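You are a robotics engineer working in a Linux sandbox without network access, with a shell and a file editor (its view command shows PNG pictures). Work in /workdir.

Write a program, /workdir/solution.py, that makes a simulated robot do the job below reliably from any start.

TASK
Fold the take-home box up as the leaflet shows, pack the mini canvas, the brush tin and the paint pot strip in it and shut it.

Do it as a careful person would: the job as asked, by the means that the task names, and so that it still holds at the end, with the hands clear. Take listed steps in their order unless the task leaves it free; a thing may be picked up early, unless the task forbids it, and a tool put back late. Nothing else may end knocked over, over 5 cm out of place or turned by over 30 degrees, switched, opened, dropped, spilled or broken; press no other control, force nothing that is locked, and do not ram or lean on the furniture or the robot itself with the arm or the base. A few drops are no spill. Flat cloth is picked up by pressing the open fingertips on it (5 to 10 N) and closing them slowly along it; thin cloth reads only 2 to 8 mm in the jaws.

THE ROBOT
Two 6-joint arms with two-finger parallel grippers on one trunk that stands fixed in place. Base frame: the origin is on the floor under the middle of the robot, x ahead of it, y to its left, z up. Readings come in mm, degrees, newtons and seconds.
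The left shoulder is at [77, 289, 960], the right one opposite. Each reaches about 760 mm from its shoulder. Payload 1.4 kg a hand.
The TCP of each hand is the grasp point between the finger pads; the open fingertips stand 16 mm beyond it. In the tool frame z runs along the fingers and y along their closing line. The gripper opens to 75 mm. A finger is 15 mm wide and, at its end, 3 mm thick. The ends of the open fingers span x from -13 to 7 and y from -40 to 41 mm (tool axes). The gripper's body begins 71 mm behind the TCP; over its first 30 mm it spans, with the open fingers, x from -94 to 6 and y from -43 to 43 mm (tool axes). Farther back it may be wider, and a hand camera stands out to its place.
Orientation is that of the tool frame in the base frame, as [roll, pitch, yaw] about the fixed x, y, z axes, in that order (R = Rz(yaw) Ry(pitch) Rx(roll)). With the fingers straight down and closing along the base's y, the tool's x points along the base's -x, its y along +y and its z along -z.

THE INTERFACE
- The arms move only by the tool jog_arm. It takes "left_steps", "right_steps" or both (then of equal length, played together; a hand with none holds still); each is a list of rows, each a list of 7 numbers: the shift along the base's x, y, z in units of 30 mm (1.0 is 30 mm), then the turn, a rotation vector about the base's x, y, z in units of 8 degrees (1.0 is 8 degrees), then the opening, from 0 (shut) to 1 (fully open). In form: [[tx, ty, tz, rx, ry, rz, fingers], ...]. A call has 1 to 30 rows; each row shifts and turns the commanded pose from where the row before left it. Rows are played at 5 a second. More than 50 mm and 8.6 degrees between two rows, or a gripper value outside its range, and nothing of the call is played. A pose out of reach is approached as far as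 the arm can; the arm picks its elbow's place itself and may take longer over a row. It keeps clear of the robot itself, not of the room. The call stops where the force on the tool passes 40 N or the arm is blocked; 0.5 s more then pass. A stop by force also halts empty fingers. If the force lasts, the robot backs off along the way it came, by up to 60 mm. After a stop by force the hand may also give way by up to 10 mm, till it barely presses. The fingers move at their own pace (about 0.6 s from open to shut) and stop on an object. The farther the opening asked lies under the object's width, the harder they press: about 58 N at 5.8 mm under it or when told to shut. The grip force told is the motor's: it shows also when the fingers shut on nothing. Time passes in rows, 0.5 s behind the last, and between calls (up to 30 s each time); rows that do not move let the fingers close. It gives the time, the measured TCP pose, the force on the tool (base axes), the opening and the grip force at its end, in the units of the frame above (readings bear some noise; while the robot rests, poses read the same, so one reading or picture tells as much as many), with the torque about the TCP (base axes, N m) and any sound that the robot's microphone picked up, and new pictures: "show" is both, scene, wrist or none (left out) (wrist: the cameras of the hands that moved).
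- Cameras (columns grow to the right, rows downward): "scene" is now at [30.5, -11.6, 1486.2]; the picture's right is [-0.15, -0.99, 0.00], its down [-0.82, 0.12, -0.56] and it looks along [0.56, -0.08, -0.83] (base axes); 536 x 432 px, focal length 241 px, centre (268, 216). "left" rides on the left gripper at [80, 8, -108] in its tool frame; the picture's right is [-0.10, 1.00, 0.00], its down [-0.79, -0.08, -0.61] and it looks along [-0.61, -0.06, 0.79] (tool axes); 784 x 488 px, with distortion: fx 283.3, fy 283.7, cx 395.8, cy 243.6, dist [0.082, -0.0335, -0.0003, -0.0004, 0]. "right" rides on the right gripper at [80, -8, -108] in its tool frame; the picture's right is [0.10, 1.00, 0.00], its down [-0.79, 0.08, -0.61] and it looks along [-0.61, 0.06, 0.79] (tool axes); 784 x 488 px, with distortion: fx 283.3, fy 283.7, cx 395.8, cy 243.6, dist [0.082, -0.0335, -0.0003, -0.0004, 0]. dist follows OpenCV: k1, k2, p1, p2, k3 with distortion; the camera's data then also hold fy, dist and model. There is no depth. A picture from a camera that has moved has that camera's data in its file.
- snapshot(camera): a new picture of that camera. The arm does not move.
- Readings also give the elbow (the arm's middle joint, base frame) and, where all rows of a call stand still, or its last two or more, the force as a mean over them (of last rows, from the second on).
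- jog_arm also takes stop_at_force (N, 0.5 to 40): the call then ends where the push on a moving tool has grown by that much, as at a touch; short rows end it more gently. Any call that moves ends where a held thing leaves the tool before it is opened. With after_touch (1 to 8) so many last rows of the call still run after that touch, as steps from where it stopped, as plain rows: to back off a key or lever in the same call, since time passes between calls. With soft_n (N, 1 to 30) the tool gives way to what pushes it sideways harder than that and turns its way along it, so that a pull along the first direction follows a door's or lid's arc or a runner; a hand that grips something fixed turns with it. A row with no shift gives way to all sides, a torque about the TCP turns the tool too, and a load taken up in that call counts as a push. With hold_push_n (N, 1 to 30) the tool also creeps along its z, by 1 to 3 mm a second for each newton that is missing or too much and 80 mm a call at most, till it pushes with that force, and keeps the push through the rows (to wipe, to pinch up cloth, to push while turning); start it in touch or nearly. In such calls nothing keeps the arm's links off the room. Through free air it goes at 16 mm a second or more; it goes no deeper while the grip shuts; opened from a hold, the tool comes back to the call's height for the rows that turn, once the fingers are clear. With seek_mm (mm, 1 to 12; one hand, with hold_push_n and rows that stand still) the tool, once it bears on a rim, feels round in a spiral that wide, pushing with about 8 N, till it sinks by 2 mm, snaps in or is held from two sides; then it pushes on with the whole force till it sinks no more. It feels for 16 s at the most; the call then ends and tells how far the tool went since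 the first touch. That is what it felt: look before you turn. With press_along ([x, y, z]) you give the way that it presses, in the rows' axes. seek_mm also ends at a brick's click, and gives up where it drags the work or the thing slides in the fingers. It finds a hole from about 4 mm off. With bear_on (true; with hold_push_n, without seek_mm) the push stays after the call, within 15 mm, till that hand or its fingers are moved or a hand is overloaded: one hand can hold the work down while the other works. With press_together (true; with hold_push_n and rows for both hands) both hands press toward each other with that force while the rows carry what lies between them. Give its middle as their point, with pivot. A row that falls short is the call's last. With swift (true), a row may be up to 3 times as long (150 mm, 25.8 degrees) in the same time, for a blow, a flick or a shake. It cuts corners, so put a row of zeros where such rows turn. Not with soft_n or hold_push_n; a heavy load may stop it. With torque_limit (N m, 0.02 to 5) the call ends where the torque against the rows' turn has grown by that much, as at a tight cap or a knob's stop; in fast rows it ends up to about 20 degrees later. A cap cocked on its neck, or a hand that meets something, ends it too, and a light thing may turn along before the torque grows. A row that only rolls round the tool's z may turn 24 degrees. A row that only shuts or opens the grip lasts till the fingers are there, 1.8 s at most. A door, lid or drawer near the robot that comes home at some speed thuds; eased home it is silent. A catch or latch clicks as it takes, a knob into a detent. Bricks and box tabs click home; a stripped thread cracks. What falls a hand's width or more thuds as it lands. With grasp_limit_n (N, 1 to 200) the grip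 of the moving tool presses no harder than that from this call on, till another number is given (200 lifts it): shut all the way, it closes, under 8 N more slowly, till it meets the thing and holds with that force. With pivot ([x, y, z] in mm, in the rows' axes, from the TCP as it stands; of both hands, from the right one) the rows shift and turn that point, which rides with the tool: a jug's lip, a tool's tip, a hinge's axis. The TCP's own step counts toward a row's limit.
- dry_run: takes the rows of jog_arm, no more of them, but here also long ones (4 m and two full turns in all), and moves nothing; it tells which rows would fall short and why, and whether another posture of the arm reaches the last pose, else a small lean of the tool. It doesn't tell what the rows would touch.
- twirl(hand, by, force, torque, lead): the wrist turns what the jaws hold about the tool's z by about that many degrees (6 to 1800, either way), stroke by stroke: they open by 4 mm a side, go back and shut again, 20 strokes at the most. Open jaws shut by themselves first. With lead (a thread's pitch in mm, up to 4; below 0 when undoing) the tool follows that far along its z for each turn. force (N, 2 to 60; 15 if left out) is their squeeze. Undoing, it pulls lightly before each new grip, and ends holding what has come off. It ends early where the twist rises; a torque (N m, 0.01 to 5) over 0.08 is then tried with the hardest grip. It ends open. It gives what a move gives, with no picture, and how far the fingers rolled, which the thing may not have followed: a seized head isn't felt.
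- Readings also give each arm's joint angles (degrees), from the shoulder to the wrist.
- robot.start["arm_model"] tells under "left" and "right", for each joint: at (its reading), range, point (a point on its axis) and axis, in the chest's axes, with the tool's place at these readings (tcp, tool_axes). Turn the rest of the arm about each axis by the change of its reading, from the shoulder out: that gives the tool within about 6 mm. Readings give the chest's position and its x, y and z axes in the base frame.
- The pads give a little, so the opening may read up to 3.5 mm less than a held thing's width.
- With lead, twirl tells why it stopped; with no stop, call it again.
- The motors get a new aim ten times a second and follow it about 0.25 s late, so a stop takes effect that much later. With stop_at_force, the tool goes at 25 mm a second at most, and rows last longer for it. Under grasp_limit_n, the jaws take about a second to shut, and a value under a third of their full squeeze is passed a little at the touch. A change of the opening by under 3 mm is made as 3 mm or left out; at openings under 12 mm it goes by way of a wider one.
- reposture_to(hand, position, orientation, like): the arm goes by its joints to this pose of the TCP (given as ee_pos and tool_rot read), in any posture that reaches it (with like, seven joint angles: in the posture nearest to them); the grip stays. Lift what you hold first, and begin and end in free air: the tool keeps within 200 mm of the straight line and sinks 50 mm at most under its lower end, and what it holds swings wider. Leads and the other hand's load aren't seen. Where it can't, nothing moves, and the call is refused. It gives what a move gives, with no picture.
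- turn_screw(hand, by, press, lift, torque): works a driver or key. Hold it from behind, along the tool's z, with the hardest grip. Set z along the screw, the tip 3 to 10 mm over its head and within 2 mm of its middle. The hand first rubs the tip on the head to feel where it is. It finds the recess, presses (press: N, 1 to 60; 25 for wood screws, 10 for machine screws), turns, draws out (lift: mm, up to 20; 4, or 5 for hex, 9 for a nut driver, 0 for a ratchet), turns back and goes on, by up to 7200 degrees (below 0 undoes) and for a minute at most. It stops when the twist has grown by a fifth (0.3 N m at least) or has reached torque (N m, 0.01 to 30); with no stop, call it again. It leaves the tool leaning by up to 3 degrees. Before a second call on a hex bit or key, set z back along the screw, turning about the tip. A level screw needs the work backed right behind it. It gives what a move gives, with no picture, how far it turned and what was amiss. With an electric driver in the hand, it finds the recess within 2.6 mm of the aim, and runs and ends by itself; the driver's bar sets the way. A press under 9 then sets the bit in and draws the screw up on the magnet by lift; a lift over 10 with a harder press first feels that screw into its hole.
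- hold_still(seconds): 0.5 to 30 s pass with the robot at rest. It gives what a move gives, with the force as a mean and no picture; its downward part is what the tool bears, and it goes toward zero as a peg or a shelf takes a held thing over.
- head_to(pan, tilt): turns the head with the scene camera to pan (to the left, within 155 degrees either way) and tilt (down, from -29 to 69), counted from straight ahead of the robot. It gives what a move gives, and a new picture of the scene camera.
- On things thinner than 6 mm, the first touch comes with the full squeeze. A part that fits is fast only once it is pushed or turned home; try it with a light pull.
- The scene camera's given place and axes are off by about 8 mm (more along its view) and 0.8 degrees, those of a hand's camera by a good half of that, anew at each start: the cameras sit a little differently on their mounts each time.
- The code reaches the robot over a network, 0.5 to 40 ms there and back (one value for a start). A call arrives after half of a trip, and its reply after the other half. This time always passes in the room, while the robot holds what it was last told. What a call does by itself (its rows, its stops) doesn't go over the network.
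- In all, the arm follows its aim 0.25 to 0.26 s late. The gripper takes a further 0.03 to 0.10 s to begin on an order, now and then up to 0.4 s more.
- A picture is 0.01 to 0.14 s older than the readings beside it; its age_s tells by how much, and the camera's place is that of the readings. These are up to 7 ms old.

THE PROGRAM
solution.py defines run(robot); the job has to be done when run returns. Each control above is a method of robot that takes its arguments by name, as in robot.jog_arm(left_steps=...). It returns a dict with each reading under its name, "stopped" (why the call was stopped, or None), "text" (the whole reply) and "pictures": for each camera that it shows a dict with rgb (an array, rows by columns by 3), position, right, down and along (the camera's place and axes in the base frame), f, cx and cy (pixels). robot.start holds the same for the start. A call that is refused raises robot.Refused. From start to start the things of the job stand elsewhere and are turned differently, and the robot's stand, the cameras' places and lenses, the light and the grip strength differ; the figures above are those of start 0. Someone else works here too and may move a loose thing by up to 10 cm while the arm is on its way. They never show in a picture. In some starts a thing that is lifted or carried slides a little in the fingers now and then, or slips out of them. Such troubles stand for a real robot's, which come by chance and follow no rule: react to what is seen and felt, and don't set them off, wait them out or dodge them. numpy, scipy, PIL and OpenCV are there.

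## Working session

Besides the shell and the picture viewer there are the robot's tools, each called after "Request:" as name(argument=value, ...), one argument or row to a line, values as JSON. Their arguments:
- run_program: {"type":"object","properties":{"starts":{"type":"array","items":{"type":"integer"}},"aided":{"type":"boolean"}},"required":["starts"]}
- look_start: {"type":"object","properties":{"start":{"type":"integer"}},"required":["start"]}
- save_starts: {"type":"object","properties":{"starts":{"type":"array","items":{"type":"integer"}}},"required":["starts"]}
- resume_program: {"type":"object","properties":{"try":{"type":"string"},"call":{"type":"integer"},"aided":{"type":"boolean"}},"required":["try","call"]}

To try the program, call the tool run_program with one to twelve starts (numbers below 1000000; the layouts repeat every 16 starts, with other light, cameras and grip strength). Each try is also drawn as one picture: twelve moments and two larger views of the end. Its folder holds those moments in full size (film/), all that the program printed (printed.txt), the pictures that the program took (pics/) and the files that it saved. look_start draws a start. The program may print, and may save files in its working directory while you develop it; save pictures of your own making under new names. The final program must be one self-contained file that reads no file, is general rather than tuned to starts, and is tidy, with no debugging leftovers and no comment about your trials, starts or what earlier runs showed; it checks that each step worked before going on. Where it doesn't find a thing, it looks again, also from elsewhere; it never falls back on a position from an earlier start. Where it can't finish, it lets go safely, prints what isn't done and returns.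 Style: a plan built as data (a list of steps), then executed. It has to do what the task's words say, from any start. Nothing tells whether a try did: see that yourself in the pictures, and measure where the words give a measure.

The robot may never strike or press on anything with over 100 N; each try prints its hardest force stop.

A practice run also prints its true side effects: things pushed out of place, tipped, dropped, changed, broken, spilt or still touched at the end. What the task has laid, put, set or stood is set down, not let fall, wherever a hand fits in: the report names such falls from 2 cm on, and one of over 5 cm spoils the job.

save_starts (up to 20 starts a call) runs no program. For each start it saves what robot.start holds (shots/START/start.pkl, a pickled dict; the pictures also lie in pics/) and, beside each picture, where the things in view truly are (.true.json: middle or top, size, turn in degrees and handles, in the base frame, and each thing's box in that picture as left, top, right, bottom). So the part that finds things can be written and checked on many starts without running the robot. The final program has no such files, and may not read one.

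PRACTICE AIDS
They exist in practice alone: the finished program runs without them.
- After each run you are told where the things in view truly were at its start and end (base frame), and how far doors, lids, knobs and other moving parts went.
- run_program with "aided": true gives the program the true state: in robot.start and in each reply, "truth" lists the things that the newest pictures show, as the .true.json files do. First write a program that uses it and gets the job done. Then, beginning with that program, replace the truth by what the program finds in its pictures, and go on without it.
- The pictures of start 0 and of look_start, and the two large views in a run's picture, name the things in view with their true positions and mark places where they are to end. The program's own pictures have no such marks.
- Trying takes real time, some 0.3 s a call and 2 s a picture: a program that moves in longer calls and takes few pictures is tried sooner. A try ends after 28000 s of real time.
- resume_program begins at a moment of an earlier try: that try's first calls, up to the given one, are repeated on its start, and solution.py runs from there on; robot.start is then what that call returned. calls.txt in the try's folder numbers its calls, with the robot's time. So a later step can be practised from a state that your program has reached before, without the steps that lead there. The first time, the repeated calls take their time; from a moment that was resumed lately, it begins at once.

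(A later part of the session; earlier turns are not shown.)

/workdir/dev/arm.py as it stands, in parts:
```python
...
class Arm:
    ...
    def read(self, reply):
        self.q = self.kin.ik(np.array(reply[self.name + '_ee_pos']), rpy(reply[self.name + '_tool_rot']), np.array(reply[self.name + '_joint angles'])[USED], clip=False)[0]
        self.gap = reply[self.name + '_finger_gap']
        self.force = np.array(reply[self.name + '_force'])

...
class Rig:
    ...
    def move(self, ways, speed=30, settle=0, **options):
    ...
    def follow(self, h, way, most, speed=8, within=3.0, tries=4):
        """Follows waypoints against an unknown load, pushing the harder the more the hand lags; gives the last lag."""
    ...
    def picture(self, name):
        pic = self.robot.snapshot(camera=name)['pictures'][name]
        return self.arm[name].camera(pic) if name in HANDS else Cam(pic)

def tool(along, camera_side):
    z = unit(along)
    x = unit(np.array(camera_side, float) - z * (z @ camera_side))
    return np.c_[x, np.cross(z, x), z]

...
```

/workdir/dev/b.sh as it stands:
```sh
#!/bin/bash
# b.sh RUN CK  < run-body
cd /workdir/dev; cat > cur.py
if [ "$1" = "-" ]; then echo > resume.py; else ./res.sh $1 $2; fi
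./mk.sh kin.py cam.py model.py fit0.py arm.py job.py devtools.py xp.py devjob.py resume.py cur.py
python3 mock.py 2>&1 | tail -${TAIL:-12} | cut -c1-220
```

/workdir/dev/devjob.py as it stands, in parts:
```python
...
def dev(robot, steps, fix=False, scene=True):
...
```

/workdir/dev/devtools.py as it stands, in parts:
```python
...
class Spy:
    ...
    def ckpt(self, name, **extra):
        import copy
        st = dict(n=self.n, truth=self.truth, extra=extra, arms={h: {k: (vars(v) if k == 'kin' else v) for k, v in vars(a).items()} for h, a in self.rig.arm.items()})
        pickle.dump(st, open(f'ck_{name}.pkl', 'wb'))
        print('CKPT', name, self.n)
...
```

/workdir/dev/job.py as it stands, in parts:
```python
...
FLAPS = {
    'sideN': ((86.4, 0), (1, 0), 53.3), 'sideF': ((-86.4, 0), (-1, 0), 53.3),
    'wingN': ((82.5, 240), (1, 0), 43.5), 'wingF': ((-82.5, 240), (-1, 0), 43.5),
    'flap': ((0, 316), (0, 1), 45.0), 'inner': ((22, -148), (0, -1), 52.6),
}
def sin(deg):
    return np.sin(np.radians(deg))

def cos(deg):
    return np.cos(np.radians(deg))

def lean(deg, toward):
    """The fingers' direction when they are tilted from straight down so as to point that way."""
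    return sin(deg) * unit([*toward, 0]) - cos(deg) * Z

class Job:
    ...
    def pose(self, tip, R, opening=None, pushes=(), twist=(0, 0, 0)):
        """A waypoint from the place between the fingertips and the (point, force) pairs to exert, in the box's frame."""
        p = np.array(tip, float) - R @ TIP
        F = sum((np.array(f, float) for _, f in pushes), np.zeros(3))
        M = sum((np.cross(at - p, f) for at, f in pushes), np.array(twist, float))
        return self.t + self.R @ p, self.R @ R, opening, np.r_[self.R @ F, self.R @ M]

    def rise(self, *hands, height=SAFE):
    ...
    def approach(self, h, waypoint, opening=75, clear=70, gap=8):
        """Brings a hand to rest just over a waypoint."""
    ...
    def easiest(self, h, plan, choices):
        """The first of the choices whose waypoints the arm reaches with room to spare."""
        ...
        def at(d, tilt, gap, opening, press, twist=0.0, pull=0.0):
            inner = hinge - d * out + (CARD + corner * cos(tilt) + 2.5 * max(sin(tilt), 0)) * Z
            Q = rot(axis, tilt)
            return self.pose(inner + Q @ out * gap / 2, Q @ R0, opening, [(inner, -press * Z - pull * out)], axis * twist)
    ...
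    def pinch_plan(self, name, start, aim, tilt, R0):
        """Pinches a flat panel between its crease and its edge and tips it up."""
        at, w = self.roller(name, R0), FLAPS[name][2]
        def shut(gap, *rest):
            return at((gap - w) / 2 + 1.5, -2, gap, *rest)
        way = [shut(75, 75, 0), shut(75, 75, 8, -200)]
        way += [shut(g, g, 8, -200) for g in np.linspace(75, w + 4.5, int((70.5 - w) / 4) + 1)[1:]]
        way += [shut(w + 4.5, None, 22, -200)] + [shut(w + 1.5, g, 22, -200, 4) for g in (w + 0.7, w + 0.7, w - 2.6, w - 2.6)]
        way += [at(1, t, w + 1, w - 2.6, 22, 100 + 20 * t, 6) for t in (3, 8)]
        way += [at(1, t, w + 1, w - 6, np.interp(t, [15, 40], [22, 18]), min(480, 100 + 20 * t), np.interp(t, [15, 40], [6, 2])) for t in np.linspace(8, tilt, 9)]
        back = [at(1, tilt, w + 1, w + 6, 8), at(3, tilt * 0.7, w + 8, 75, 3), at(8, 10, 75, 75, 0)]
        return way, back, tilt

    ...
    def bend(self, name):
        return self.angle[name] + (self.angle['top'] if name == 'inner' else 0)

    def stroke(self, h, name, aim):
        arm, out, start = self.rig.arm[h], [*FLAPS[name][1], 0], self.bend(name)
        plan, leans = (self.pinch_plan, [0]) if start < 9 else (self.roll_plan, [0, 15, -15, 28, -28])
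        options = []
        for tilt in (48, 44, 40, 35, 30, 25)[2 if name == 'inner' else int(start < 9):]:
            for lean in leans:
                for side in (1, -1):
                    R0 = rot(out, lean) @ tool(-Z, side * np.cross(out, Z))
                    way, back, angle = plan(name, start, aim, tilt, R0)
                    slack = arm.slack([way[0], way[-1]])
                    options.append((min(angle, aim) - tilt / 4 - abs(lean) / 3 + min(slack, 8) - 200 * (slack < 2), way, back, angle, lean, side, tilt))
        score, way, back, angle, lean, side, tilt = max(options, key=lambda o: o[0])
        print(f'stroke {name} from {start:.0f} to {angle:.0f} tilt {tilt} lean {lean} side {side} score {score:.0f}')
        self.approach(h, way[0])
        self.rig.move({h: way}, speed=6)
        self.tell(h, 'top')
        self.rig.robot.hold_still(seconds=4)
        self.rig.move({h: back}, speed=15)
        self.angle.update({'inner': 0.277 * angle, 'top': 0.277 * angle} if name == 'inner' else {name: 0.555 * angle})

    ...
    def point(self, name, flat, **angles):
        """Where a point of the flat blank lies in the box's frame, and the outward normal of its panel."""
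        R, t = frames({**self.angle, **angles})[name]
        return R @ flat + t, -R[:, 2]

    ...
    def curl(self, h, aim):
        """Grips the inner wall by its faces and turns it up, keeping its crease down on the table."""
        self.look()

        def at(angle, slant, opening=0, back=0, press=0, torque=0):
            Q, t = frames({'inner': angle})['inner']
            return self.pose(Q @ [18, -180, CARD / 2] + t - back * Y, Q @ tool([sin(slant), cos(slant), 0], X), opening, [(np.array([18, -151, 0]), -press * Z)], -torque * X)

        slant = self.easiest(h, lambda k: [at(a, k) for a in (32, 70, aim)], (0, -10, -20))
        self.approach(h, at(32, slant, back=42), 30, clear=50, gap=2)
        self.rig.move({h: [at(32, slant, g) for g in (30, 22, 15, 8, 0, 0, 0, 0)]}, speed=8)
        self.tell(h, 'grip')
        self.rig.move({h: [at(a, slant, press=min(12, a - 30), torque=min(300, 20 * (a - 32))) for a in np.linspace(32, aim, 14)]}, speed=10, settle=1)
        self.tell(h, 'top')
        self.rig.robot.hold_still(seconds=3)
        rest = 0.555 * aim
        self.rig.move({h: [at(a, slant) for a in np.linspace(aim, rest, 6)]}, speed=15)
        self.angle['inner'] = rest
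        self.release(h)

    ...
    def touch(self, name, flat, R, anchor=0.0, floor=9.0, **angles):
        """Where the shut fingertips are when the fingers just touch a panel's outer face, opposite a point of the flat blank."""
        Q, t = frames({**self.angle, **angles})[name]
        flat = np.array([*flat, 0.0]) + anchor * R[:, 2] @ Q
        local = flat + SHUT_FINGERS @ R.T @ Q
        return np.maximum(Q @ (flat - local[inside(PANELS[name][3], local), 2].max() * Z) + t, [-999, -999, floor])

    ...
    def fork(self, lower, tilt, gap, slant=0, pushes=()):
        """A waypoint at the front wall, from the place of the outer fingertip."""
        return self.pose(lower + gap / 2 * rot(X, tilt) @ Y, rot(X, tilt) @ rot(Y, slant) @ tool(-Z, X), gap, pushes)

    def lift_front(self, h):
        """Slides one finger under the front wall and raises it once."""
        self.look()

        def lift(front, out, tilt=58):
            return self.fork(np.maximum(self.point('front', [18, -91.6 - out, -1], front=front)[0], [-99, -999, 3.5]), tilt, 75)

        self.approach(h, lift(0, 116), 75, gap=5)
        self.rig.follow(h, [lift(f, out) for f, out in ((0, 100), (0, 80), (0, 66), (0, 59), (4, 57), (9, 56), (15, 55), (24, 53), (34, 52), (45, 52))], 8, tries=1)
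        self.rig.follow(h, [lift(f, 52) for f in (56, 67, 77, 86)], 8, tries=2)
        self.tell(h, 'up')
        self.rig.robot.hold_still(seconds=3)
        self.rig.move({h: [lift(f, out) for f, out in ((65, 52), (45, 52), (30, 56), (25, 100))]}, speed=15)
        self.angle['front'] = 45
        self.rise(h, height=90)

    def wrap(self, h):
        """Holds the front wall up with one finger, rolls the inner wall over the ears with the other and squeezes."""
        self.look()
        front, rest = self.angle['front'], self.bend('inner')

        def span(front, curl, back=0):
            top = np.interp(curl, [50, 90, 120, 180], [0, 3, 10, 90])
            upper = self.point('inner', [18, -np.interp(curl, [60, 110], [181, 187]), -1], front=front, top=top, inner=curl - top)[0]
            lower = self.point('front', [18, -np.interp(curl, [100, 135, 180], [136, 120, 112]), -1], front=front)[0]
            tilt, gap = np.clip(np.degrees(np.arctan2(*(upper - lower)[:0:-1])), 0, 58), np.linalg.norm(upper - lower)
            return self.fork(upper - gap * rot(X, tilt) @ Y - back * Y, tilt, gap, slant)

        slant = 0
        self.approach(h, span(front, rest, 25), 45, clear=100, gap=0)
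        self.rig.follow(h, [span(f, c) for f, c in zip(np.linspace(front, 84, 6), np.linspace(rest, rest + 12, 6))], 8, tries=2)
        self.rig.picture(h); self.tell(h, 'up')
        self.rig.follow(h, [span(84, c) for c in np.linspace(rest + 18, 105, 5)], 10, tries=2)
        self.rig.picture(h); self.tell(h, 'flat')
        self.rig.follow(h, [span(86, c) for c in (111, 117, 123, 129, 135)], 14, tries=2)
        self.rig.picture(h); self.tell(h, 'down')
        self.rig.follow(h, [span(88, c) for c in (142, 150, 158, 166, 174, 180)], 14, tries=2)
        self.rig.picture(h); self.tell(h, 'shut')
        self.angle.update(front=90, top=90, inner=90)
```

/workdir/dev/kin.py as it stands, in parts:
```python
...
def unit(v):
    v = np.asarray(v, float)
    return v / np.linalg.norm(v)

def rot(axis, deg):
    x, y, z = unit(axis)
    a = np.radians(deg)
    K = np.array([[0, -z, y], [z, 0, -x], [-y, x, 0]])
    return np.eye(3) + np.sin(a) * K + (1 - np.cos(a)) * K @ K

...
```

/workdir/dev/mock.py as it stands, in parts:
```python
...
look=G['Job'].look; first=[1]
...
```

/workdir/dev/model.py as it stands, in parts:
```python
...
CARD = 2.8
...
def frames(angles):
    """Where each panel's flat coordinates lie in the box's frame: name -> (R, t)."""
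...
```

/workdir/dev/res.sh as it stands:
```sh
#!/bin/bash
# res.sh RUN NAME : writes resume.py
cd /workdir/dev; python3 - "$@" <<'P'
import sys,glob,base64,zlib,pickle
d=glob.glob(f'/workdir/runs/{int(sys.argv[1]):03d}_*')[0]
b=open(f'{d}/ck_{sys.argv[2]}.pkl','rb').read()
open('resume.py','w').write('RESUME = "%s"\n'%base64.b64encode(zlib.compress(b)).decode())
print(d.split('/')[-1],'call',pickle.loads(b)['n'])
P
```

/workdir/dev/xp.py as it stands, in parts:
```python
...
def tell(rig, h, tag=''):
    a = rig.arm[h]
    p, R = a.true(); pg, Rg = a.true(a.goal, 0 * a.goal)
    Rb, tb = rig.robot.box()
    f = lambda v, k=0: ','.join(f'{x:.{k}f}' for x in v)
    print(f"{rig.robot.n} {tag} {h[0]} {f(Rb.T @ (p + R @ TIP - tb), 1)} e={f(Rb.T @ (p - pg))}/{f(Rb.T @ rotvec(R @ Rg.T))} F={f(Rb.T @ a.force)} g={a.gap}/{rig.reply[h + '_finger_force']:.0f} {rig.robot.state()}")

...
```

```bash
cd /workdir; for r in 041 042 043 044; do echo == $r; tail -8 runs/${r}_start3/solution.py | cut -c1-200; done; cat runs/042_start3/printed.txt | cut -c1-200; cat runs/044_start3/printed.txt | cut -c1-200 | tail -50
```

```text
== 041

def verbose(job, v):
    global VERBOSE; VERBOSE = v
RESUME = "eJzNWnlcTN3/n3a7UHaeKJ6yJNnKdo4soSztkdRUU9M2U9O0SpIW1UQ0QkhUlhJa5bGckSwRyhratBFSlrLrN809d0yj7Xle3z9+94/uved+zvvz/iznc5YpUHrP0LkUwbWZq8qRYHD10jgybJYnm85ta+jPpjrTptKZrjQlG6aPoEmaQXWlccW/cGRtaQ
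def once(job,h,name,aim):
    job.look(); job.stroke(h,name,aim); job.tell(h,'rest')
STEPS=[('park','right'),('release','left'),('park','left'),('drag','right',(10,0),(385,-160)),(once,'right','inner',45),('park','right'),('ck','p'),('curl','left',104),('ck','c'),('roll_front','left')
def run(robot): dev(robot, STEPS)
== 042

def verbose(job, v):
    global VERBOSE; VERBOSE = v
RESUME = "eJzNWnlcTN3/n3a7UHaeKJ6yJNnKdo4soSztkdRUU9M2U9O0SpIW1UQ0QkhUlhJa5bGckSwRyhratBFSlrLrN809d0yj7Xle3z9+94/uved+zvvz/iznc5YpUHrP0LkUwbWZq8qRYHD10jgybJYnm85ta+jPpjrTptKZrjQlG6aPoEmaQXWlccW/cGRtaQ
def once(job,h,name,aim):
    job.look(); job.stroke(h,name,aim); job.tell(h,'rest')
STEPS=[('park','right'),('release','left'),('park','left'),('drag','right',(10,0),(385,-160)),(once,'right','inner',45),('park','right'),('ck','p'),('curl','left',104),('ck','c'),('roll_front','left')
def run(robot): dev(robot, STEPS)
== 043
    finally:
        spy.save()

def verbose(job, v):
    global VERBOSE; VERBOSE = v
RESUME = "eJy9WnlcTN3/n3ayRdmXJ7IUogcR4pwSpUJ7KamppqZtpmamVZKUVBPRyPJYQklF2lC2M7JGKGtoUyoh9UiWh/Sb5p47krbv83pev/uHO/fcz31/3p/P+3M+99yTEMndoxZRhMdGnjJXjMEzuM+V4rB8OHRe+8AgDtWdpkpnetIUHZj+wiFJBtWTxut8hy
STEPS=[('park','left'),('drag','right',(10,0),(385,-150)),('hold','right',(18,20),22,22),('ck','h'),('roll_front','left')]
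def run(robot): dev(robot, STEPS)
== 044
    finally:
        spy.save()

def verbose(job, v):
    global VERBOSE; VERBOSE = v
RESUME = "eJzNenkglNv//9hLt1JoXxR1SYvbIm3OSQuh7FISg2FsM8yMNWmSJYxSJu2lRQulbKWrnEmrcguVVEhEqSwt0u475jnPhIh7f58/fs8fnuc55/283q/3ct5nGVzpHYPnUkTXer46T4LBN3rCk+GwfDl0fltDfw7VgzaFzvSiqTgyA0RN0gyqF43fuYcn60
STEPS=[('lift_front','left'),('ck','l'),('wrap','left'),('ck','w')]
def run(robot): dev(robot, STEPS)
185 dragged r 15.5,-3.3,3.2 e=-0,-0,0/0,0,0 F=-1,0,-0 g=75.0/0 sideN=81 sideF=78 fearN=83 fearF=75 bearN=86 bearF=82 box=391,-163,731,-179,0
stroke inner from 1 to 40 tilt 40 lean 0 side -1 score 38
   ! 192 stopped in row 6 (right hand): the held thing left the tool; the commanded pose is now the []
192 top r 22.9,-176.7,24.2 e=-1,-2,4/-1,0,0 F=1,-0,2 g=47.3/0 sideF=80 fearF=96 inner=14 box=399,-171,732,-176,0
194 rest r 16.4,-189.3,13.5 e=-4,-3,4/-1,1,-1 F=2,2,0 g=75.0/0 sideF=77 fearF=76
CKPT p 196
200 grip l 12.2,-189.5,19.8 e=-10,4,3/1,1,1 F=2,-2,4 g=2.0/50 top=5 inner=24 box=402,-189,732,-177,0
203 top l 5.9,-142.5,38.8 e=-13,18,10/4,2,0 F=-3,6,14 g=2.1/50 top=2 inner=98
CKPT c 207
224 85 l 20.5,-146.6,79.5 e=-1,-1,2/1,-1,-1 F=-0,-1,-2 g=75.0/0 front=1 top=-0 inner=56 back=3 box=415,-248,742,-175,5
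243 flat l 19.6,-167.3,51.8 e=1,-3,0/-1,-0,0 F=3,-4,0 g=39.1/0 back=0 box=414,-266,731,-175,0
251 down l 18.3,-166.1,33.3 e=-1,-0,0/-1,-0,0 F=-3,5,-1 g=30.1/0 
261 shut l 19.7,-167.7,25.1 e=-2,5,6/1,0,0 F=2,-2,6 g=11.3/4 front=-0 inner=64
sideN=80 sideF=77 fearN=82 fearF=75 bearN=86 bearF=82 inner=64 box=414,-266,732,-176,0
241 up l 23.2,-80.9,80.3 e=5,-2,-4/-1,-2,-0 F=-2,-1,-2 g=75.0/0 sideN=79 sideF=74 fearN=88 fearF=87 bearN=86 bearF=81 front=82 inner=55 box=390,-157,731,-175,0
CKPT l 244
258 up l 18.3,-88.3,56.0 e=0,-2,-6/-0,-1,0 F=-2,1,-1 g=42.1/0 front=80 top=4 inner=72
268 flat l 18.2,-75.4,57.3 e=0,5,7/1,-0,-0 F=0,-0,6 g=39.2/1 fearN=93 fearF=100 front=91 inner=75
279 down l 18.5,-73.0,49.9 e=0,7,15/3,-1,-0 F=2,-3,21 g=35.8/9 sideF=79 fearN=105 fearF=104 front=93 inner=87
292 shut l 18.3,-83.2,51.7 e=0,6,33/2,-1,-0 F=0,-2,26 g=14.1/10 sideN=84 sideF=84 fearN=101 fearF=100 front=91 top=6 inner=101
CKPT w 292
sideN=84 sideF=84 fearN=101 fearF=100 bearN=86 bearF=81 front=91 top=6 inner=101 box=390,-157,731,-175,0
```

```bash
cd /workdir/dev; python3 - <<'E'
s=open('job.py').read()
s=s.replace("'inner': ((22, -148), (0, -1), 52.6),","'top': ((22, -141), (0, -1), 59.6),")
s=s.replace("return self.angle[name] + (self.angle['top'] if name == 'inner' else 0)","return self.angle[name] + (self.angle['inner'] if name == 'top' else 0)")
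s=s.replace("[2 if name == 'inner' else int(start < 9):]","[2 if name == 'top' else int(start < 9):]")
s=s.replace("self.angle.update({'inner': 0.277 * angle, 'top': 0.277 * angle} if name == 'inner' else {name: 0.555 * angle})","self.angle[name] = 0.555 * angle")
s=s.replace("Q, t = frames({'inner': angle})['inner']","Q, t = frames({'top': angle})['inner']")
s=s.replace("[(np.array([18, -151, 0]), -press * Z)]","[(np.array([18, -144, 0]), -press * Z)]")
s=s.replace("self.angle['inner'] = rest\n","self.angle['top'] = rest\n")
s=s.replace("self.bend('inner')","self.bend('top')")
s=s.replace("top = np.interp(curl, [50, 90, 120, 180], [0, 3, 10, 90])","top = min(curl, 92)")
s=s.replace("shut(w + 4.5, None, 22, -200)] + [shut(w + 1.5, g, 22, -200, 4)","shut(w + 4.5, None, 23, -200)] + [shut(w + 1.5, g, 23, -200, 4)")
open('job.py','w').write(s)
E
TAIL=30 ./b.sh 40 e <<'E'
def once(job,h,name,aim):
    job.look(); job.stroke(h,name,aim); job.tell(h,'rest')
STEPS=[('park','right'),('release','left'),('park','left'),('drag','right',(10,0),(385,-160)),(once,'right','top',45),('park','right'),('ck','p'),('curl','left',104),('park','left'),('drag','right',(10,0),(385,-150)),('ck','c'),('hold','right',(18,20),22,22),('lift_front','left'),('ck','l')]
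def run(robot): dev(robot, STEPS)
E
```

```text
040_start3 call 173
stroke top from 1 to 40 tilt 40 lean 0 side -1 score 38
  near: (<function once at 0x7ff623bc7100>, 'right', 'top') [('r fing fearF', 0), ('r fing fearN', 7)]
  near: ('hold', 'right', (18, 20)) [('r body bearF', 9)]
  near: ('lift_front', 'left') [('l fing inner', 10)]

mock ok: sim 102s cpu 0.9s
```

Request:
resume_program(
  try="040_start3",
  call=173,
  aided=true,
)

```text
start 3: the program ran to its end; ended at 565 s after 64 calls; force stops 0; side effects: kit box is still touched; picture: runs/048_start3/film.png
truly, at the start (base frame, mm): take-home box middle [417.0, -124.0, 731.0], turned 177.0 degrees; mini canvas middle [399.0, 162.0, 738.0], turned -160.0 degrees; take-home box inside top [417.0, -126.0, 733.0], turned 177.0 degrees; brush tin middle [417.0, 246.0, 738.0], turned 3.0 degrees; paint pot strip middle [281.0, 88.0, 739.0], turned -134.0 degrees; take-home box inner wall middle [427.0, 54.0, 731.0], turned to -0.0 degrees (shut 90.0, open 0.0); take-home box right side middle [304.0, -118.0, 731.0], turned to 0.0 degrees (shut 90.0, open 0.0); take-home box wall top middle [425.0, 24.0, 731.0], turned to -0.0 degrees (shut 90.0, open 0.0); take-home box right front ear middle [311.0, 0.0, 731.0], turned to -0.0 degrees (shut 90.0, open 0.0); take-home box front wall middle [423.0, -6.0, 731.0], turned to -0.0 degrees (shut 90.0, open 0.0); take-home box right back ear middle [298.0, -235.0, 731.0], turned to 0.0 degrees (shut 90.0, open 0.0); take-home box back wall middle [411.0, -242.0, 731.0], turned to -0.0 degrees (shut 90.0, open 0.0); take-home box left front ear middle [536.0, -12.0, 731.0], turned to -0.0 degrees (shut 90.0, open 0.0); take-home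 box left side middle [530.0, -130.0, 731.0], turned to 0.0 degrees (shut 90.0, open 0.0); box leaflet middle [657.0, 44.0, 863.0], turned -90.0 degrees; take-home box right lid wing middle [302.0, -353.0, 731.0], turned to 0.0 degrees (shut 90.0, open 0.0)
truly, at the end (base frame, mm): take-home box middle [386.0, -157.0, 731.0], turned -177.0 degrees; mini canvas middle [399.0, 162.0, 738.0], turned -160.0 degrees; take-home box inside top [386.0, -158.0, 733.0], turned -177.0 degrees; brush tin middle [417.0, 246.0, 738.0], turned 3.0 degrees; paint pot strip middle [263.0, 157.0, 739.0], turned -130.0 degrees; take-home box right back ear middle [329.0, -250.0, 762.0], turned to 85.9 degrees (shut 90.0, open 0.0); take-home box right side middle [295.0, -161.0, 758.0], turned to 80.4 degrees (shut 90.0, open 0.0); take-home box back wall middle [392.0, -275.0, 731.0], turned to 0.1 degrees (shut 90.0, open 0.0); take-home box inner wall middle [377.0, 21.0, 733.0], turned to 4.6 degrees (shut 90.0, open 0.0); take-home box left back ear middle [455.0, -246.0, 764.0], turned to 81.5 degrees (shut 90.0, open 0.0); take-home box wall top middle [378.0, -9.0, 732.0], turned to -1.1 degrees (shut 90.0, open 0.0); take-home box left side middle [479.0, -152.0, 757.0], turned to 76.1 degrees (shut 90.0, open 0.0); take-home box front wall middle [380.0, -39.0, 732.0], turned to 0.1 degrees (shut 90.0, open 0.0); take-home box right front ear middle [319.0, -68.0, 762.0], turned to 82.5 degrees (shut 90.0, open 0.0); take-home box left front ear middle [446.0, -58.0, 764.0], turned to 75.1 degrees (shut 90.0, open 0.0); take-home box lid middle [398.0, -388.0, 732.0], turned to -0.1 degrees (shut 90.0, open 0.0)
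truly, parts that move: take-home box inner wall turns from 90 (shut) to 0 (open) degrees: -0 at the start, -0 to 4.9 on the way, 4.6 at the end; take-home box right side turns from 90 (shut) to 0 (open) degrees: 0 at the start, 0 to 80.8 on the way, 80.4 at the end; take-home box wall top turns from 90 (shut) to 0 (open) degrees: -0 at the start, -1.4 to 0.6 on the way, -1.1 at the end; take-home box right front ear turns from 90 (shut) to 0 (open) degrees: -0 at the start, -0 to 82.7 on the way, 82.5 at the end; take-home box front wall turns from 90 (shut) to 0 (open) degrees: -0 at the start, -1 to 0.7 on the way, 0.1 at the end; take-home box right back ear turns from 90 (shut) to 0 (open) degrees: 0 at the start, 0 to 86.4 on the way, 85.9 at the end; take-home box back wall turns from 90 (shut) to 0 (open) degrees: -0 at the start, -0 to 0.2 on the way, 0.1 at the end; take-home box left front ear turns from 90 (shut) to 0 (open) degrees: -0 at the start, -0 to 90.7 on the way, 75.1 at the end
185 dragged r 16.9,-3.8,2.9 e=0,0,0/0,0,0 F=-2,0,0 g=75.0/0 sideN=81 sideF=78 fearN=83 fearF=75 bearN=86 bearF=82 box=392,-164,731,-179,0
stroke top from 1 to 40 tilt 40 lean 0 side -1 score 38
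   ! 191 stopped in row 30 (right hand): the held thing left the tool; the commanded pose is now th []
191 top r 24.0,-172.8,21.4 e=-1,-2,3/-1,0,0 F=1,0,1 g=53.3/0 fearF=91 inner=5 box=395,-168,732,-178,0
193 rest r 19.2,-179.4,12.8 e=-3,0,3/-0,1,-1 F=3,3,1 g=75.0/0 sideF=76 fearF=76 box=395,-173,732,-178,0
CKPT p 195
199 grip l 8.6,-172.4,22.2 e=-8,3,2/0,0,1 F=2,-2,2 g=0.0/36 
202 top l 11.2,-152.6,3.6 e=1,-10,-32/-3,-1,0 F=-4,4,1 g=0.0/36 top=-1 box=391,-178,732,-177,0
212 dragged r 10.3,-6.5,3.0 e=-0,1,0/0,0,-0 F=2,2,0 g=75.0/0 box=386,-157,731,-177,0
CKPT c 213
216 hold r 19.6,20.3,3.1 e=2,1,-1/0,-1,-0 F=0,-1,25 g=0.0/34 
234 up l 17.9,-77.7,87.5 e=-0,0,2/1,-1,-1 F=-1,1,-1 g=75.0/0 
CKPT l 237
sideN=80 sideF=76 fearN=82 fearF=75 bearN=86 bearF=82 inner=5 box=386,-157,731,-177,0
```

```bash
cd /workdir/dev; python3 - <<'E'
s=open('job.py').read()
s=s.replace("'top': ((22, -141), (0, -1), 59.6),","'top': ((22, -135), (0, -1), 65.6),")
old=s[s.index("        self.approach(h, at(32, slant, back=42)"):s.index("        self.tell(h, 'grip')\n        self.rig.move({h: [at(a, slant, press")]
new='''        def scoop(y, press=0):
            R = rot(X, 58) @ tool([sin(slant), 0, -cos(slant)], X)
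            lower = np.array([18, y, 2.5 + 5 * abs(R[2, 0])])
            return self.pose(lower + 18 * rot(X, 58) @ Y, R, 36, [(lower, -press * Z)])

        self.approach(h, scoop(-222), 36, clear=50, gap=4)
        self.rig.move({h: [scoop(-222, 4), scoop(-182, 4)]}, speed=6)
        self.tell(h, 'under')
        self.rig.move({h: [at(32, slant, g) for g in (30, 22, 15, 8, 0, 0, 0, 0)]}, speed=8)
'''
s=s.replace(old,new)
open('job.py','w').write(s)
E
TAIL=30 ./b.sh 40 e <<'E'
def once(job,h,name,aim):
    job.look(); job.stroke(h,name,aim); job.tell(h,'rest')
STEPS=[('park','right'),('release','left'),('park','left'),('drag','right',(10,0),(385,-160)),('ck','d'),(once,'right','top',45),('park','right'),('ck','p'),('curl','left',104),('park','left'),('ck','c')]
def run(robot): dev(robot, STEPS)
E
```

```text
040_start3 call 173
stroke top from 1 to 40 tilt 40 lean 0 side -1 score 38
  near: (<function once at 0x7fe2ca7d7100>, 'right', 'top') [('r fing fearF', 1), ('r fing fearN', 8)]

mock ok: sim 66s cpu 0.6s
```

Request:
resume_program(
  try="040_start3",
  call=173,
  aided=true,
)

```text
start 3: the program ran to its end; ended at 524 s after 36 calls; force stops 1, the hardest at 40 N; side effects: none; picture: runs/049_start3/film.png
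truly, at the start (base frame, mm): take-home box middle [417.0, -124.0, 731.0], turned 177.0 degrees; mini canvas middle [399.0, 162.0, 738.0], turned -160.0 degrees; take-home box inside top [417.0, -126.0, 733.0], turned 177.0 degrees; brush tin middle [417.0, 246.0, 738.0], turned 3.0 degrees; paint pot strip middle [281.0, 88.0, 739.0], turned -134.0 degrees; take-home box inner wall middle [427.0, 54.0, 731.0], turned to -0.0 degrees (shut 90.0, open 0.0); take-home box right side middle [304.0, -118.0, 731.0], turned to 0.0 degrees (shut 90.0, open 0.0); take-home box wall top middle [425.0, 24.0, 731.0], turned to -0.0 degrees (shut 90.0, open 0.0); take-home box right front ear middle [311.0, 0.0, 731.0], turned to -0.0 degrees (shut 90.0, open 0.0); take-home box front wall middle [423.0, -6.0, 731.0], turned to -0.0 degrees (shut 90.0, open 0.0); take-home box right back ear middle [298.0, -235.0, 731.0], turned to 0.0 degrees (shut 90.0, open 0.0); take-home box back wall middle [411.0, -242.0, 731.0], turned to -0.0 degrees (shut 90.0, open 0.0); take-home box left front ear middle [536.0, -12.0, 731.0], turned to -0.0 degrees (shut 90.0, open 0.0); take-home box left side middle [530.0, -130.0, 731.0], turned to 0.0 degrees (shut 90.0, open 0.0); box leaflet middle [657.0, 44.0, 863.0], turned -90.0 degrees; take-home box right lid wing middle [302.0, -353.0, 731.0], turned to 0.0 degrees (shut 90.0, open 0.0)
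truly, at the end (base frame, mm): take-home box middle [392.0, -192.0, 732.0], turned -178.0 degrees; mini canvas middle [399.0, 162.0, 738.0], turned -160.0 degrees; take-home box inside top [392.0, -194.0, 733.0], turned -178.0 degrees; brush tin middle [417.0, 246.0, 738.0], turned 3.0 degrees; paint pot strip middle [263.0, 157.0, 739.0], turned -129.0 degrees; take-home box right back ear middle [334.0, -285.0, 762.0], turned to 86.0 degrees (shut 90.0, open 0.0); take-home box right side middle [301.0, -196.0, 758.0], turned to 80.5 degrees (shut 90.0, open 0.0); take-home box back wall middle [397.0, -310.0, 731.0], turned to -0.0 degrees (shut 90.0, open 0.0); take-home box right lid wing middle [299.0, -431.0, 732.0], turned to 0.1 degrees (shut 90.0, open 0.0); take-home box left back ear middle [461.0, -282.0, 765.0], turned to 81.7 degrees (shut 90.0, open 0.0); take-home box lid middle [402.0, -423.0, 731.0], turned to 0.0 degrees (shut 90.0, open 0.0); take-home box right front ear middle [326.0, -103.0, 762.0], turned to 82.6 degrees (shut 90.0, open 0.0); take-home box left side middle [485.0, -188.0, 757.0], turned to 74.2 degrees (shut 90.0, open 0.0); take-home box front wall middle [387.0, -74.0, 732.0], turned to 0.0 degrees (shut 90.0, open 0.0); take-home box left lid wing middle [504.0, -422.0, 732.0], turned to 0.3 degrees (shut 90.0, open 0.0); take-home box left front ear middle [454.0, -94.0, 765.0], turned to 75.4 degrees (shut 90.0, open 0.0)
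truly, parts that move: take-home box inner wall turns from 90 (shut) to 0 (open) degrees: -0 at the start, -0.1 to 0.5 on the way, 0 at the end; take-home box right side turns from 90 (shut) to 0 (open) degrees: 0 at the start, 0 to 80.8 on the way, 80.5 at the end; take-home box wall top turns from 90 (shut) to 0 (open) degrees: -0 at the start, -0 to 0.9 on the way, -0 at the end; take-home box right front ear turns from 90 (shut) to 0 (open) degrees: -0 at the start, -0 to 82.7 on the way, 82.6 at the end; take-home box front wall turns from 90 (shut) to 0 (open) degrees: -0 at the start, -1 to 1 on the way, 0 at the end; take-home box right back ear turns from 90 (shut) to 0 (open) degrees: 0 at the start, 0 to 86.4 on the way, 86 at the end; take-home box back wall turns from 90 (shut) to 0 (open) degrees: -0 at the start, -0 to 0.1 on the way, -0 at the end; take-home box left front ear turns from 90 (shut) to 0 (open) degrees: -0 at the start, -0 to 118.6 on the way, 75.4 at the end
185 dragged r 14.9,-3.2,3.1 e=0,-0,0/0,0,0 F=-2,-0,-1 g=75.0/0 sideN=81 sideF=78 fearN=83 fearF=75 bearN=86 bearF=82 box=390,-163,731,-178,0
CKPT d 186
stroke top from 1 to 40 tilt 40 lean 0 side -1 score 38
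192 top r 25.0,-164.1,23.2 e=3,0,-2/0,2,3 F=1,-3,19 g=58.8/0 fearF=118 box=392,-168,732,-178,0
194 rest r 21.4,-173.4,11.6 e=-5,-3,2/-1,1,0 F=2,1,2 g=74.5/0 sideF=74 fearF=76 box=393,-170,732,-179,0
CKPT p 196
   ! 200 stopped in row 7 (left hand): the force on the tool passed its limit at 40 N (the readings []
200 under l 14.8,-206.9,15.7 e=-0,0,1/0,0,-0 F=-1,0,0 g=35.8/0 
201 grip l 14.6,-190.4,21.3 e=-0,0,1/0,1,0 F=2,-1,1 g=0.0/39 box=394,-186,731,-178,0
204 top l 26.3,-173.2,4.5 e=12,-14,-31/-4,-2,0 F=-0,-1,-1 g=0.0/38 box=392,-192,732,-178,0
CKPT c 209
sideN=80 sideF=74 fearN=83 fearF=75 bearN=86 bearF=82 box=392,-192,732,-178,0
```

```bash
cd /workdir/dev; python3 - <<'E'
s=open('job.py').read()
i=s.index("    def lift_front(self, h):")
s=s[:i]+'''    def prop(self, h, helper):
        """The helper lifts the blank by a side wall, so that the shut fingers can go under the end of the front."""
        self.look()

        def at(side, facing, opening, raised=0):
            Q, t = frames({side: 88})[side]
            tip = Q @ [FLAPS[side][1][0] * 116, 10, CARD / 2] + t
            S = rot(X, -raised)
            return self.pose(S @ (tip - 361 * Y) + 361 * Y, S @ tool(-Z, facing * Y), opening)

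        grip = self.easiest(helper, lambda g: [at(*g, 0)], [(side, f) for side in ('sideN', 'sideF') for f in (1, -1)])
        self.approach(helper, at(*grip, 50), 50, clear=72, gap=0)
        self.rig.move({helper: [at(*grip, g) for g in (40, 30, 22, 15, 8, 0, 0, 0, 0)]})
        self.rig.move({helper: [at(*grip, 0, 3.5)]}, speed=8, settle=1)
        self.tell(helper, 'lifted')
        R = tool(lean(58, (0, 1)), X)
        self.approach(h, self.pose([18, -225, 14], R), 0, clear=50, gap=2)
        self.rig.move({h: [self.pose([18, -183, 14], R)]}, speed=8, settle=1)
        self.tell(h, 'under')
        self.rig.move({helper: [at(*grip, 0, 2.5)] + [at(*grip, 30, 2.5)] * 4}, speed=8)
        self.rise(helper, height=80)

    def roll(self, h):
        """Raises the front wall, rolls the wall top and the inner wall over the ears and squeezes."""
        self.look()
        R = tool(lean(58, (0, 1)), X)

        def lift(front):
            return self.pose(self.touch('inner', [18, -183], R, front=front), R, 0)

        def span(front, curl):
            top = min(curl, 92)
            upper = self.point('inner', [18, -187, -1], front=front, top=top, inner=curl - top)[0]
            lower = self.point('front', [18, -np.interp(curl, [100, 135, 180], [136, 120, 112]), -1], front=front)[0]
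            tilt, gap = np.clip(np.degrees(np.arctan2(*(upper - lower)[:0:-1])), 0, 58), np.linalg.norm(upper - lower)
            gap *= np.interp(curl, [0, 50], [0, 1])
            return self.fork(upper - gap * rot(X, tilt) @ Y, tilt, gap)

        self.rig.follow(h, [lift(f) for f in np.linspace(18, 86, 9)], 8, tries=2)
        self.rig.picture(h); self.tell(h, 'up')
        self.rig.robot.ckpt('u', job={k: v for k, v in vars(self).items() if k != 'rig'})
        for curls, most in (((0, 10, 20, 30, 45), 14), ((60, 75, 90), 14), ((100, 110, 120, 135), 16), ((150, 165, 180), 14)):
            self.rig.follow(h, [span(90 if c < 80 else 88, c) for c in curls], most, tries=3)
            self.rig.picture(h); self.tell(h, f'curl {curls[-1]}')
        self.angle.update(front=90, top=90, inner=90)
'''
open('job.py','w').write(s)
E
TAIL=30 ./b.sh 49 d <<'E'
STEPS=[('prop','left','right'),('hold','right',(18,20),22,22),('ck','h'),('roll','left'),('ck','w')]
def run(robot): dev(robot, STEPS)
E
```

```text
049_start3 call 186
  near: ('hold', 'right', (18, 20)) [('r body bearF', 9)]

mock ok: sim 56s cpu 0.5s
```

Request:
resume_program(
  try="049_start3",
  call=186,
  aided=true,
)

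```text
start 3: the program ran to its end; ended at 559 s after 78 calls; force stops 0; side effects: kit box is still touched; kit box inner is still touched; picture: runs/050_start3/film.png
truly, at the start (base frame, mm): take-home box middle [417.0, -124.0, 731.0], turned 177.0 degrees; mini canvas middle [399.0, 162.0, 738.0], turned -160.0 degrees; take-home box inside top [417.0, -126.0, 733.0], turned 177.0 degrees; brush tin middle [417.0, 246.0, 738.0], turned 3.0 degrees; paint pot strip middle [281.0, 88.0, 739.0], turned -134.0 degrees; take-home box inner wall middle [427.0, 54.0, 731.0], turned to -0.0 degrees (shut 90.0, open 0.0); take-home box right side middle [304.0, -118.0, 731.0], turned to 0.0 degrees (shut 90.0, open 0.0); take-home box wall top middle [425.0, 24.0, 731.0], turned to -0.0 degrees (shut 90.0, open 0.0); take-home box right front ear middle [311.0, 0.0, 731.0], turned to -0.0 degrees (shut 90.0, open 0.0); take-home box front wall middle [423.0, -6.0, 731.0], turned to -0.0 degrees (shut 90.0, open 0.0); take-home box right back ear middle [298.0, -235.0, 731.0], turned to 0.0 degrees (shut 90.0, open 0.0); take-home box back wall middle [411.0, -242.0, 731.0], turned to -0.0 degrees (shut 90.0, open 0.0); take-home box left front ear middle [536.0, -12.0, 731.0], turned to -0.0 degrees (shut 90.0, open 0.0); take-home box left side middle [530.0, -130.0, 731.0], turned to 0.0 degrees (shut 90.0, open 0.0); box leaflet middle [657.0, 44.0, 863.0], turned -90.0 degrees; take-home box right lid wing middle [302.0, -353.0, 731.0], turned to 0.0 degrees (shut 90.0, open 0.0)
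truly, at the end (base frame, mm): take-home box middle [382.0, -173.0, 731.0], turned -179.0 degrees; mini canvas middle [415.0, 93.0, 738.0], turned -152.0 degrees; take-home box inside top [382.0, -175.0, 733.0], turned -179.0 degrees; brush tin middle [417.0, 246.0, 738.0], turned 3.0 degrees; paint pot strip middle [281.0, 88.0, 739.0], turned -134.0 degrees; take-home box front wall middle [380.0, -82.0, 758.0], turned to 90.3 degrees (shut 90.0, open 0.0); take-home box inner wall middle [380.0, -88.0, 761.0], turned to 116.6 degrees (shut 90.0, open 0.0); take-home box wall top middle [380.0, -85.0, 786.0], turned to 63.0 degrees (shut 90.0, open 0.0); take-home box right front ear middle [322.0, -86.0, 759.0], turned to 90.0 degrees (shut 90.0, open 0.0); take-home box right back ear middle [325.0, -264.0, 759.0], turned to 86.2 degrees (shut 90.0, open 0.0); take-home box right side middle [294.0, -175.0, 758.0], turned to 88.0 degrees (shut 90.0, open 0.0); take-home box back wall middle [384.0, -292.0, 731.0], turned to 0.1 degrees (shut 90.0, open 0.0); take-home box left back ear middle [442.0, -265.0, 759.0], turned to 81.8 degrees (shut 90.0, open 0.0); take-home box left side middle [469.0, -172.0, 758.0], turned to 88.0 degrees (shut 90.0, open 0.0); take-home box lid middle [386.0, -405.0, 732.0], turned to -0.1 degrees (shut 90.0, open 0.0); take-home box right lid wing middle [283.0, -410.0, 732.0], turned to 0.1 degrees (shut 90.0, open 0.0)
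truly, parts that move: take-home box inner wall turns from 90 (shut) to 0 (open) degrees: -0 at the start, -0 to 116.6 on the way, 116.6 at the end; take-home box right side turns from 90 (shut) to 0 (open) degrees: 0 at the start, 0 to 89.2 on the way, 88 at the end; take-home box wall top turns from 90 (shut) to 0 (open) degrees: -0 at the start, -0 to 67 on the way, 63 at the end; take-home box right front ear turns from 90 (shut) to 0 (open) degrees: -0 at the start, -0 to 120 on the way, 90 at the end; take-home box front wall turns from 90 (shut) to 0 (open) degrees: -0 at the start, -1 to 94.6 on the way, 90.3 at the end; take-home box right back ear turns from 90 (shut) to 0 (open) degrees: 0 at the start, 0 to 86.4 on the way, 86.2 at the end; take-home box back wall turns from 90 (shut) to 0 (open) degrees: -0 at the start, -0 to 2.4 on the way, 0.1 at the end; take-home box left front ear turns from 90 (shut) to 0 (open) degrees: -0 at the start, -0 to 113.6 on the way, 90 at the end
194 lifted r 87.9,15.0,48.6 e=5,2,-4/-0,-0,0 F=1,0,0 g=2.1/50 sideN=86 sideF=78 fearN=83 fearF=75 bearN=86 bearF=82 back=2 box=385,-161,749,-177,6
199 under l 6.2,-190.8,13.2 e=-3,-1,-1/-1,0,1 F=1,-2,2 g=0.0/38 box=380,-170,748,-179,6
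205 hold r 16.6,19.4,3.3 e=-2,-0,-0/0,0,-0 F=-1,2,24 g=0.0/38 sideN=81 front=10 top=5 inner=4 back=0 box=382,-173,731,-179,0
CKPT h 205
221 up l 17.5,-94.1,94.9 e=-1,0,2/0,0,-0 F=3,-4,1 g=0.0/39 sideN=80 sideF=75 fearN=88 fearF=88 front=85
CKPT u 221
231 curl 45 l 17.0,-73.5,73.5 e=-1,3,5/1,1,-0 F=-0,-1,5 g=46.1/1 fearN=115 fearF=106 front=94 top=20 inner=13
241 curl 90 l 17.8,-67.6,56.7 e=-1,5,5/1,-0,-0 F=-1,-1,8 g=46.7/1 sideN=81 sideF=80 fearN=112 fearF=113 top=58 inner=17
254 curl 135 l 17.2,-68.8,46.5 e=-1,7,16/2,-0,0 F=3,-4,25 g=38.4/10 sideN=85 sideF=85 fearN=108 fearF=110 front=92 top=38 inner=64
264 curl 180 l 18.0,-90.2,11.7 e=-0,-1,-7/-1,-0,0 F=-3,7,-2 g=12.1/2 sideN=88 sideF=88 fearN=90 fearF=90 front=90 top=63 inner=117
CKPT w 264
sideN=88 sideF=88 fearN=90 fearF=90 bearN=86 bearF=82 front=90 top=63 inner=117 box=382,-173,731,-179,0
```

```bash
cd /workdir/dev; python3 - <<'E'
s=open('job.py').read()
i=s.index("    def roll(self, h):")
s=s[:i]+'''    def ck(self, name):
        self.rig.robot.ckpt(name, job={k: v for k, v in vars(self).items() if k != 'rig'})

    def bend_top(self, h):
        """Turns the end of the front up while the front wall is held flat."""
        self.look()
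        R = tool(lean(58, (0, 1)), X)

        def lift(top):
            return self.pose(self.touch('inner', [18, -186], R, floor=12, front=0, top=top, inner=0), R, 0)

        self.rig.follow(h, [lift(a) for a in np.linspace(28, 88, 7)], 10, tries=2)
        self.rig.picture(h); self.tell(h, 'up')
        self.rig.robot.hold_still(seconds=3)
        self.rig.move({h: [lift(a) for a in (70, 50, 30)]}, speed=15)
        self.angle['top'] = 42

    def roll(self, h):
        """Raises the front wall, rolls the wall top and the inner wall over the ears and squeezes."""
        self.look()
        R, rest = tool(lean(58, (0, 1)), X), self.angle['top']

        def lift(front, out):
            return self.pose(np.maximum(self.point('front', [18, -91.6 - out, -4], front=front)[0], [-99, -999, 9]), R, 0)

        def span(front, curl, opened=1.0, push=0):
            top = min(curl, 92)
            upper = self.point('inner', [18, -187, -1], front=front, top=top, inner=curl - top)[0]
            lower = self.point('front', [18, -np.interp(curl, [100, 135, 180], [136, 120, 112]), -1], front=front)[0]
            tilt, gap = np.clip(np.degrees(np.arctan2(*(upper - lower)[:0:-1])), 0, 58), np.linalg.norm(upper - lower)
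            return self.fork(lower, tilt, gap * opened, 0, [(upper, push * unit([0, -0.42, -0.9]))])

        self.rig.follow(h, [lift(f, out) for f, out in ((0, 68), (4, 62), (9, 58), (15, 54), (24, 50), (34, 48), (45, 46), (56, 45), (67, 45), (77, 45), (84, 45))], 8, tries=2)
        self.rig.picture(h); self.tell(h, 'up')
        self.ck('u')
        self.rig.move({h: [span(84, rest, s) for s in (0.2, 0.4, 0.6, 0.8, 1)]}, speed=8)
        self.rig.picture(h); self.tell(h, 'open')
        for curl, push in ((60, 1), (75, 3), (90, 5), (100, 9), (110, 12), (120, 12), (130, 9), (145, 6), (160, 4), (170, 3), (180, 3)):
            self.rig.move({h: [span(86, curl, 1, push)] * 4}, speed=8)
            self.rig.picture(h); self.tell(h, f'curl {curl}')
        self.angle.update(front=90, top=90, inner=90)
'''
s=s.replace("        self.tell(h, 'under')\n        self.rig.move({helper","        self.tell(h, 'under')\n        self.rig.move({helper")
open('job.py','w').write(s)
E
TAIL=30 ./b.sh 49 d <<'E'
STEPS=[('prop','left','right'),('ck','p'),('hold','right',(22,-124),14,18),('bend_top','left'),('ck','b'),('rise','right'),('hold','right',(18,20),22,22),('ck','h'),('roll','left'),('ck','w')]
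def run(robot): dev(robot, STEPS)
E
```

```text
049_start3 call 186
  near: ('hold', 'right', (22, -124)) [('r fing fearF', 5), ('r fing fearN', 11)]
  near: ('bend_top', 'left') [('l fing other-body', 9)]
  near: ('hold', 'right', (18, 20)) [('r body bearF', 9)]
  near: ('roll', 'left') [('l fing inner', 4)]

mock ok: sim 81s cpu 0.7s
```

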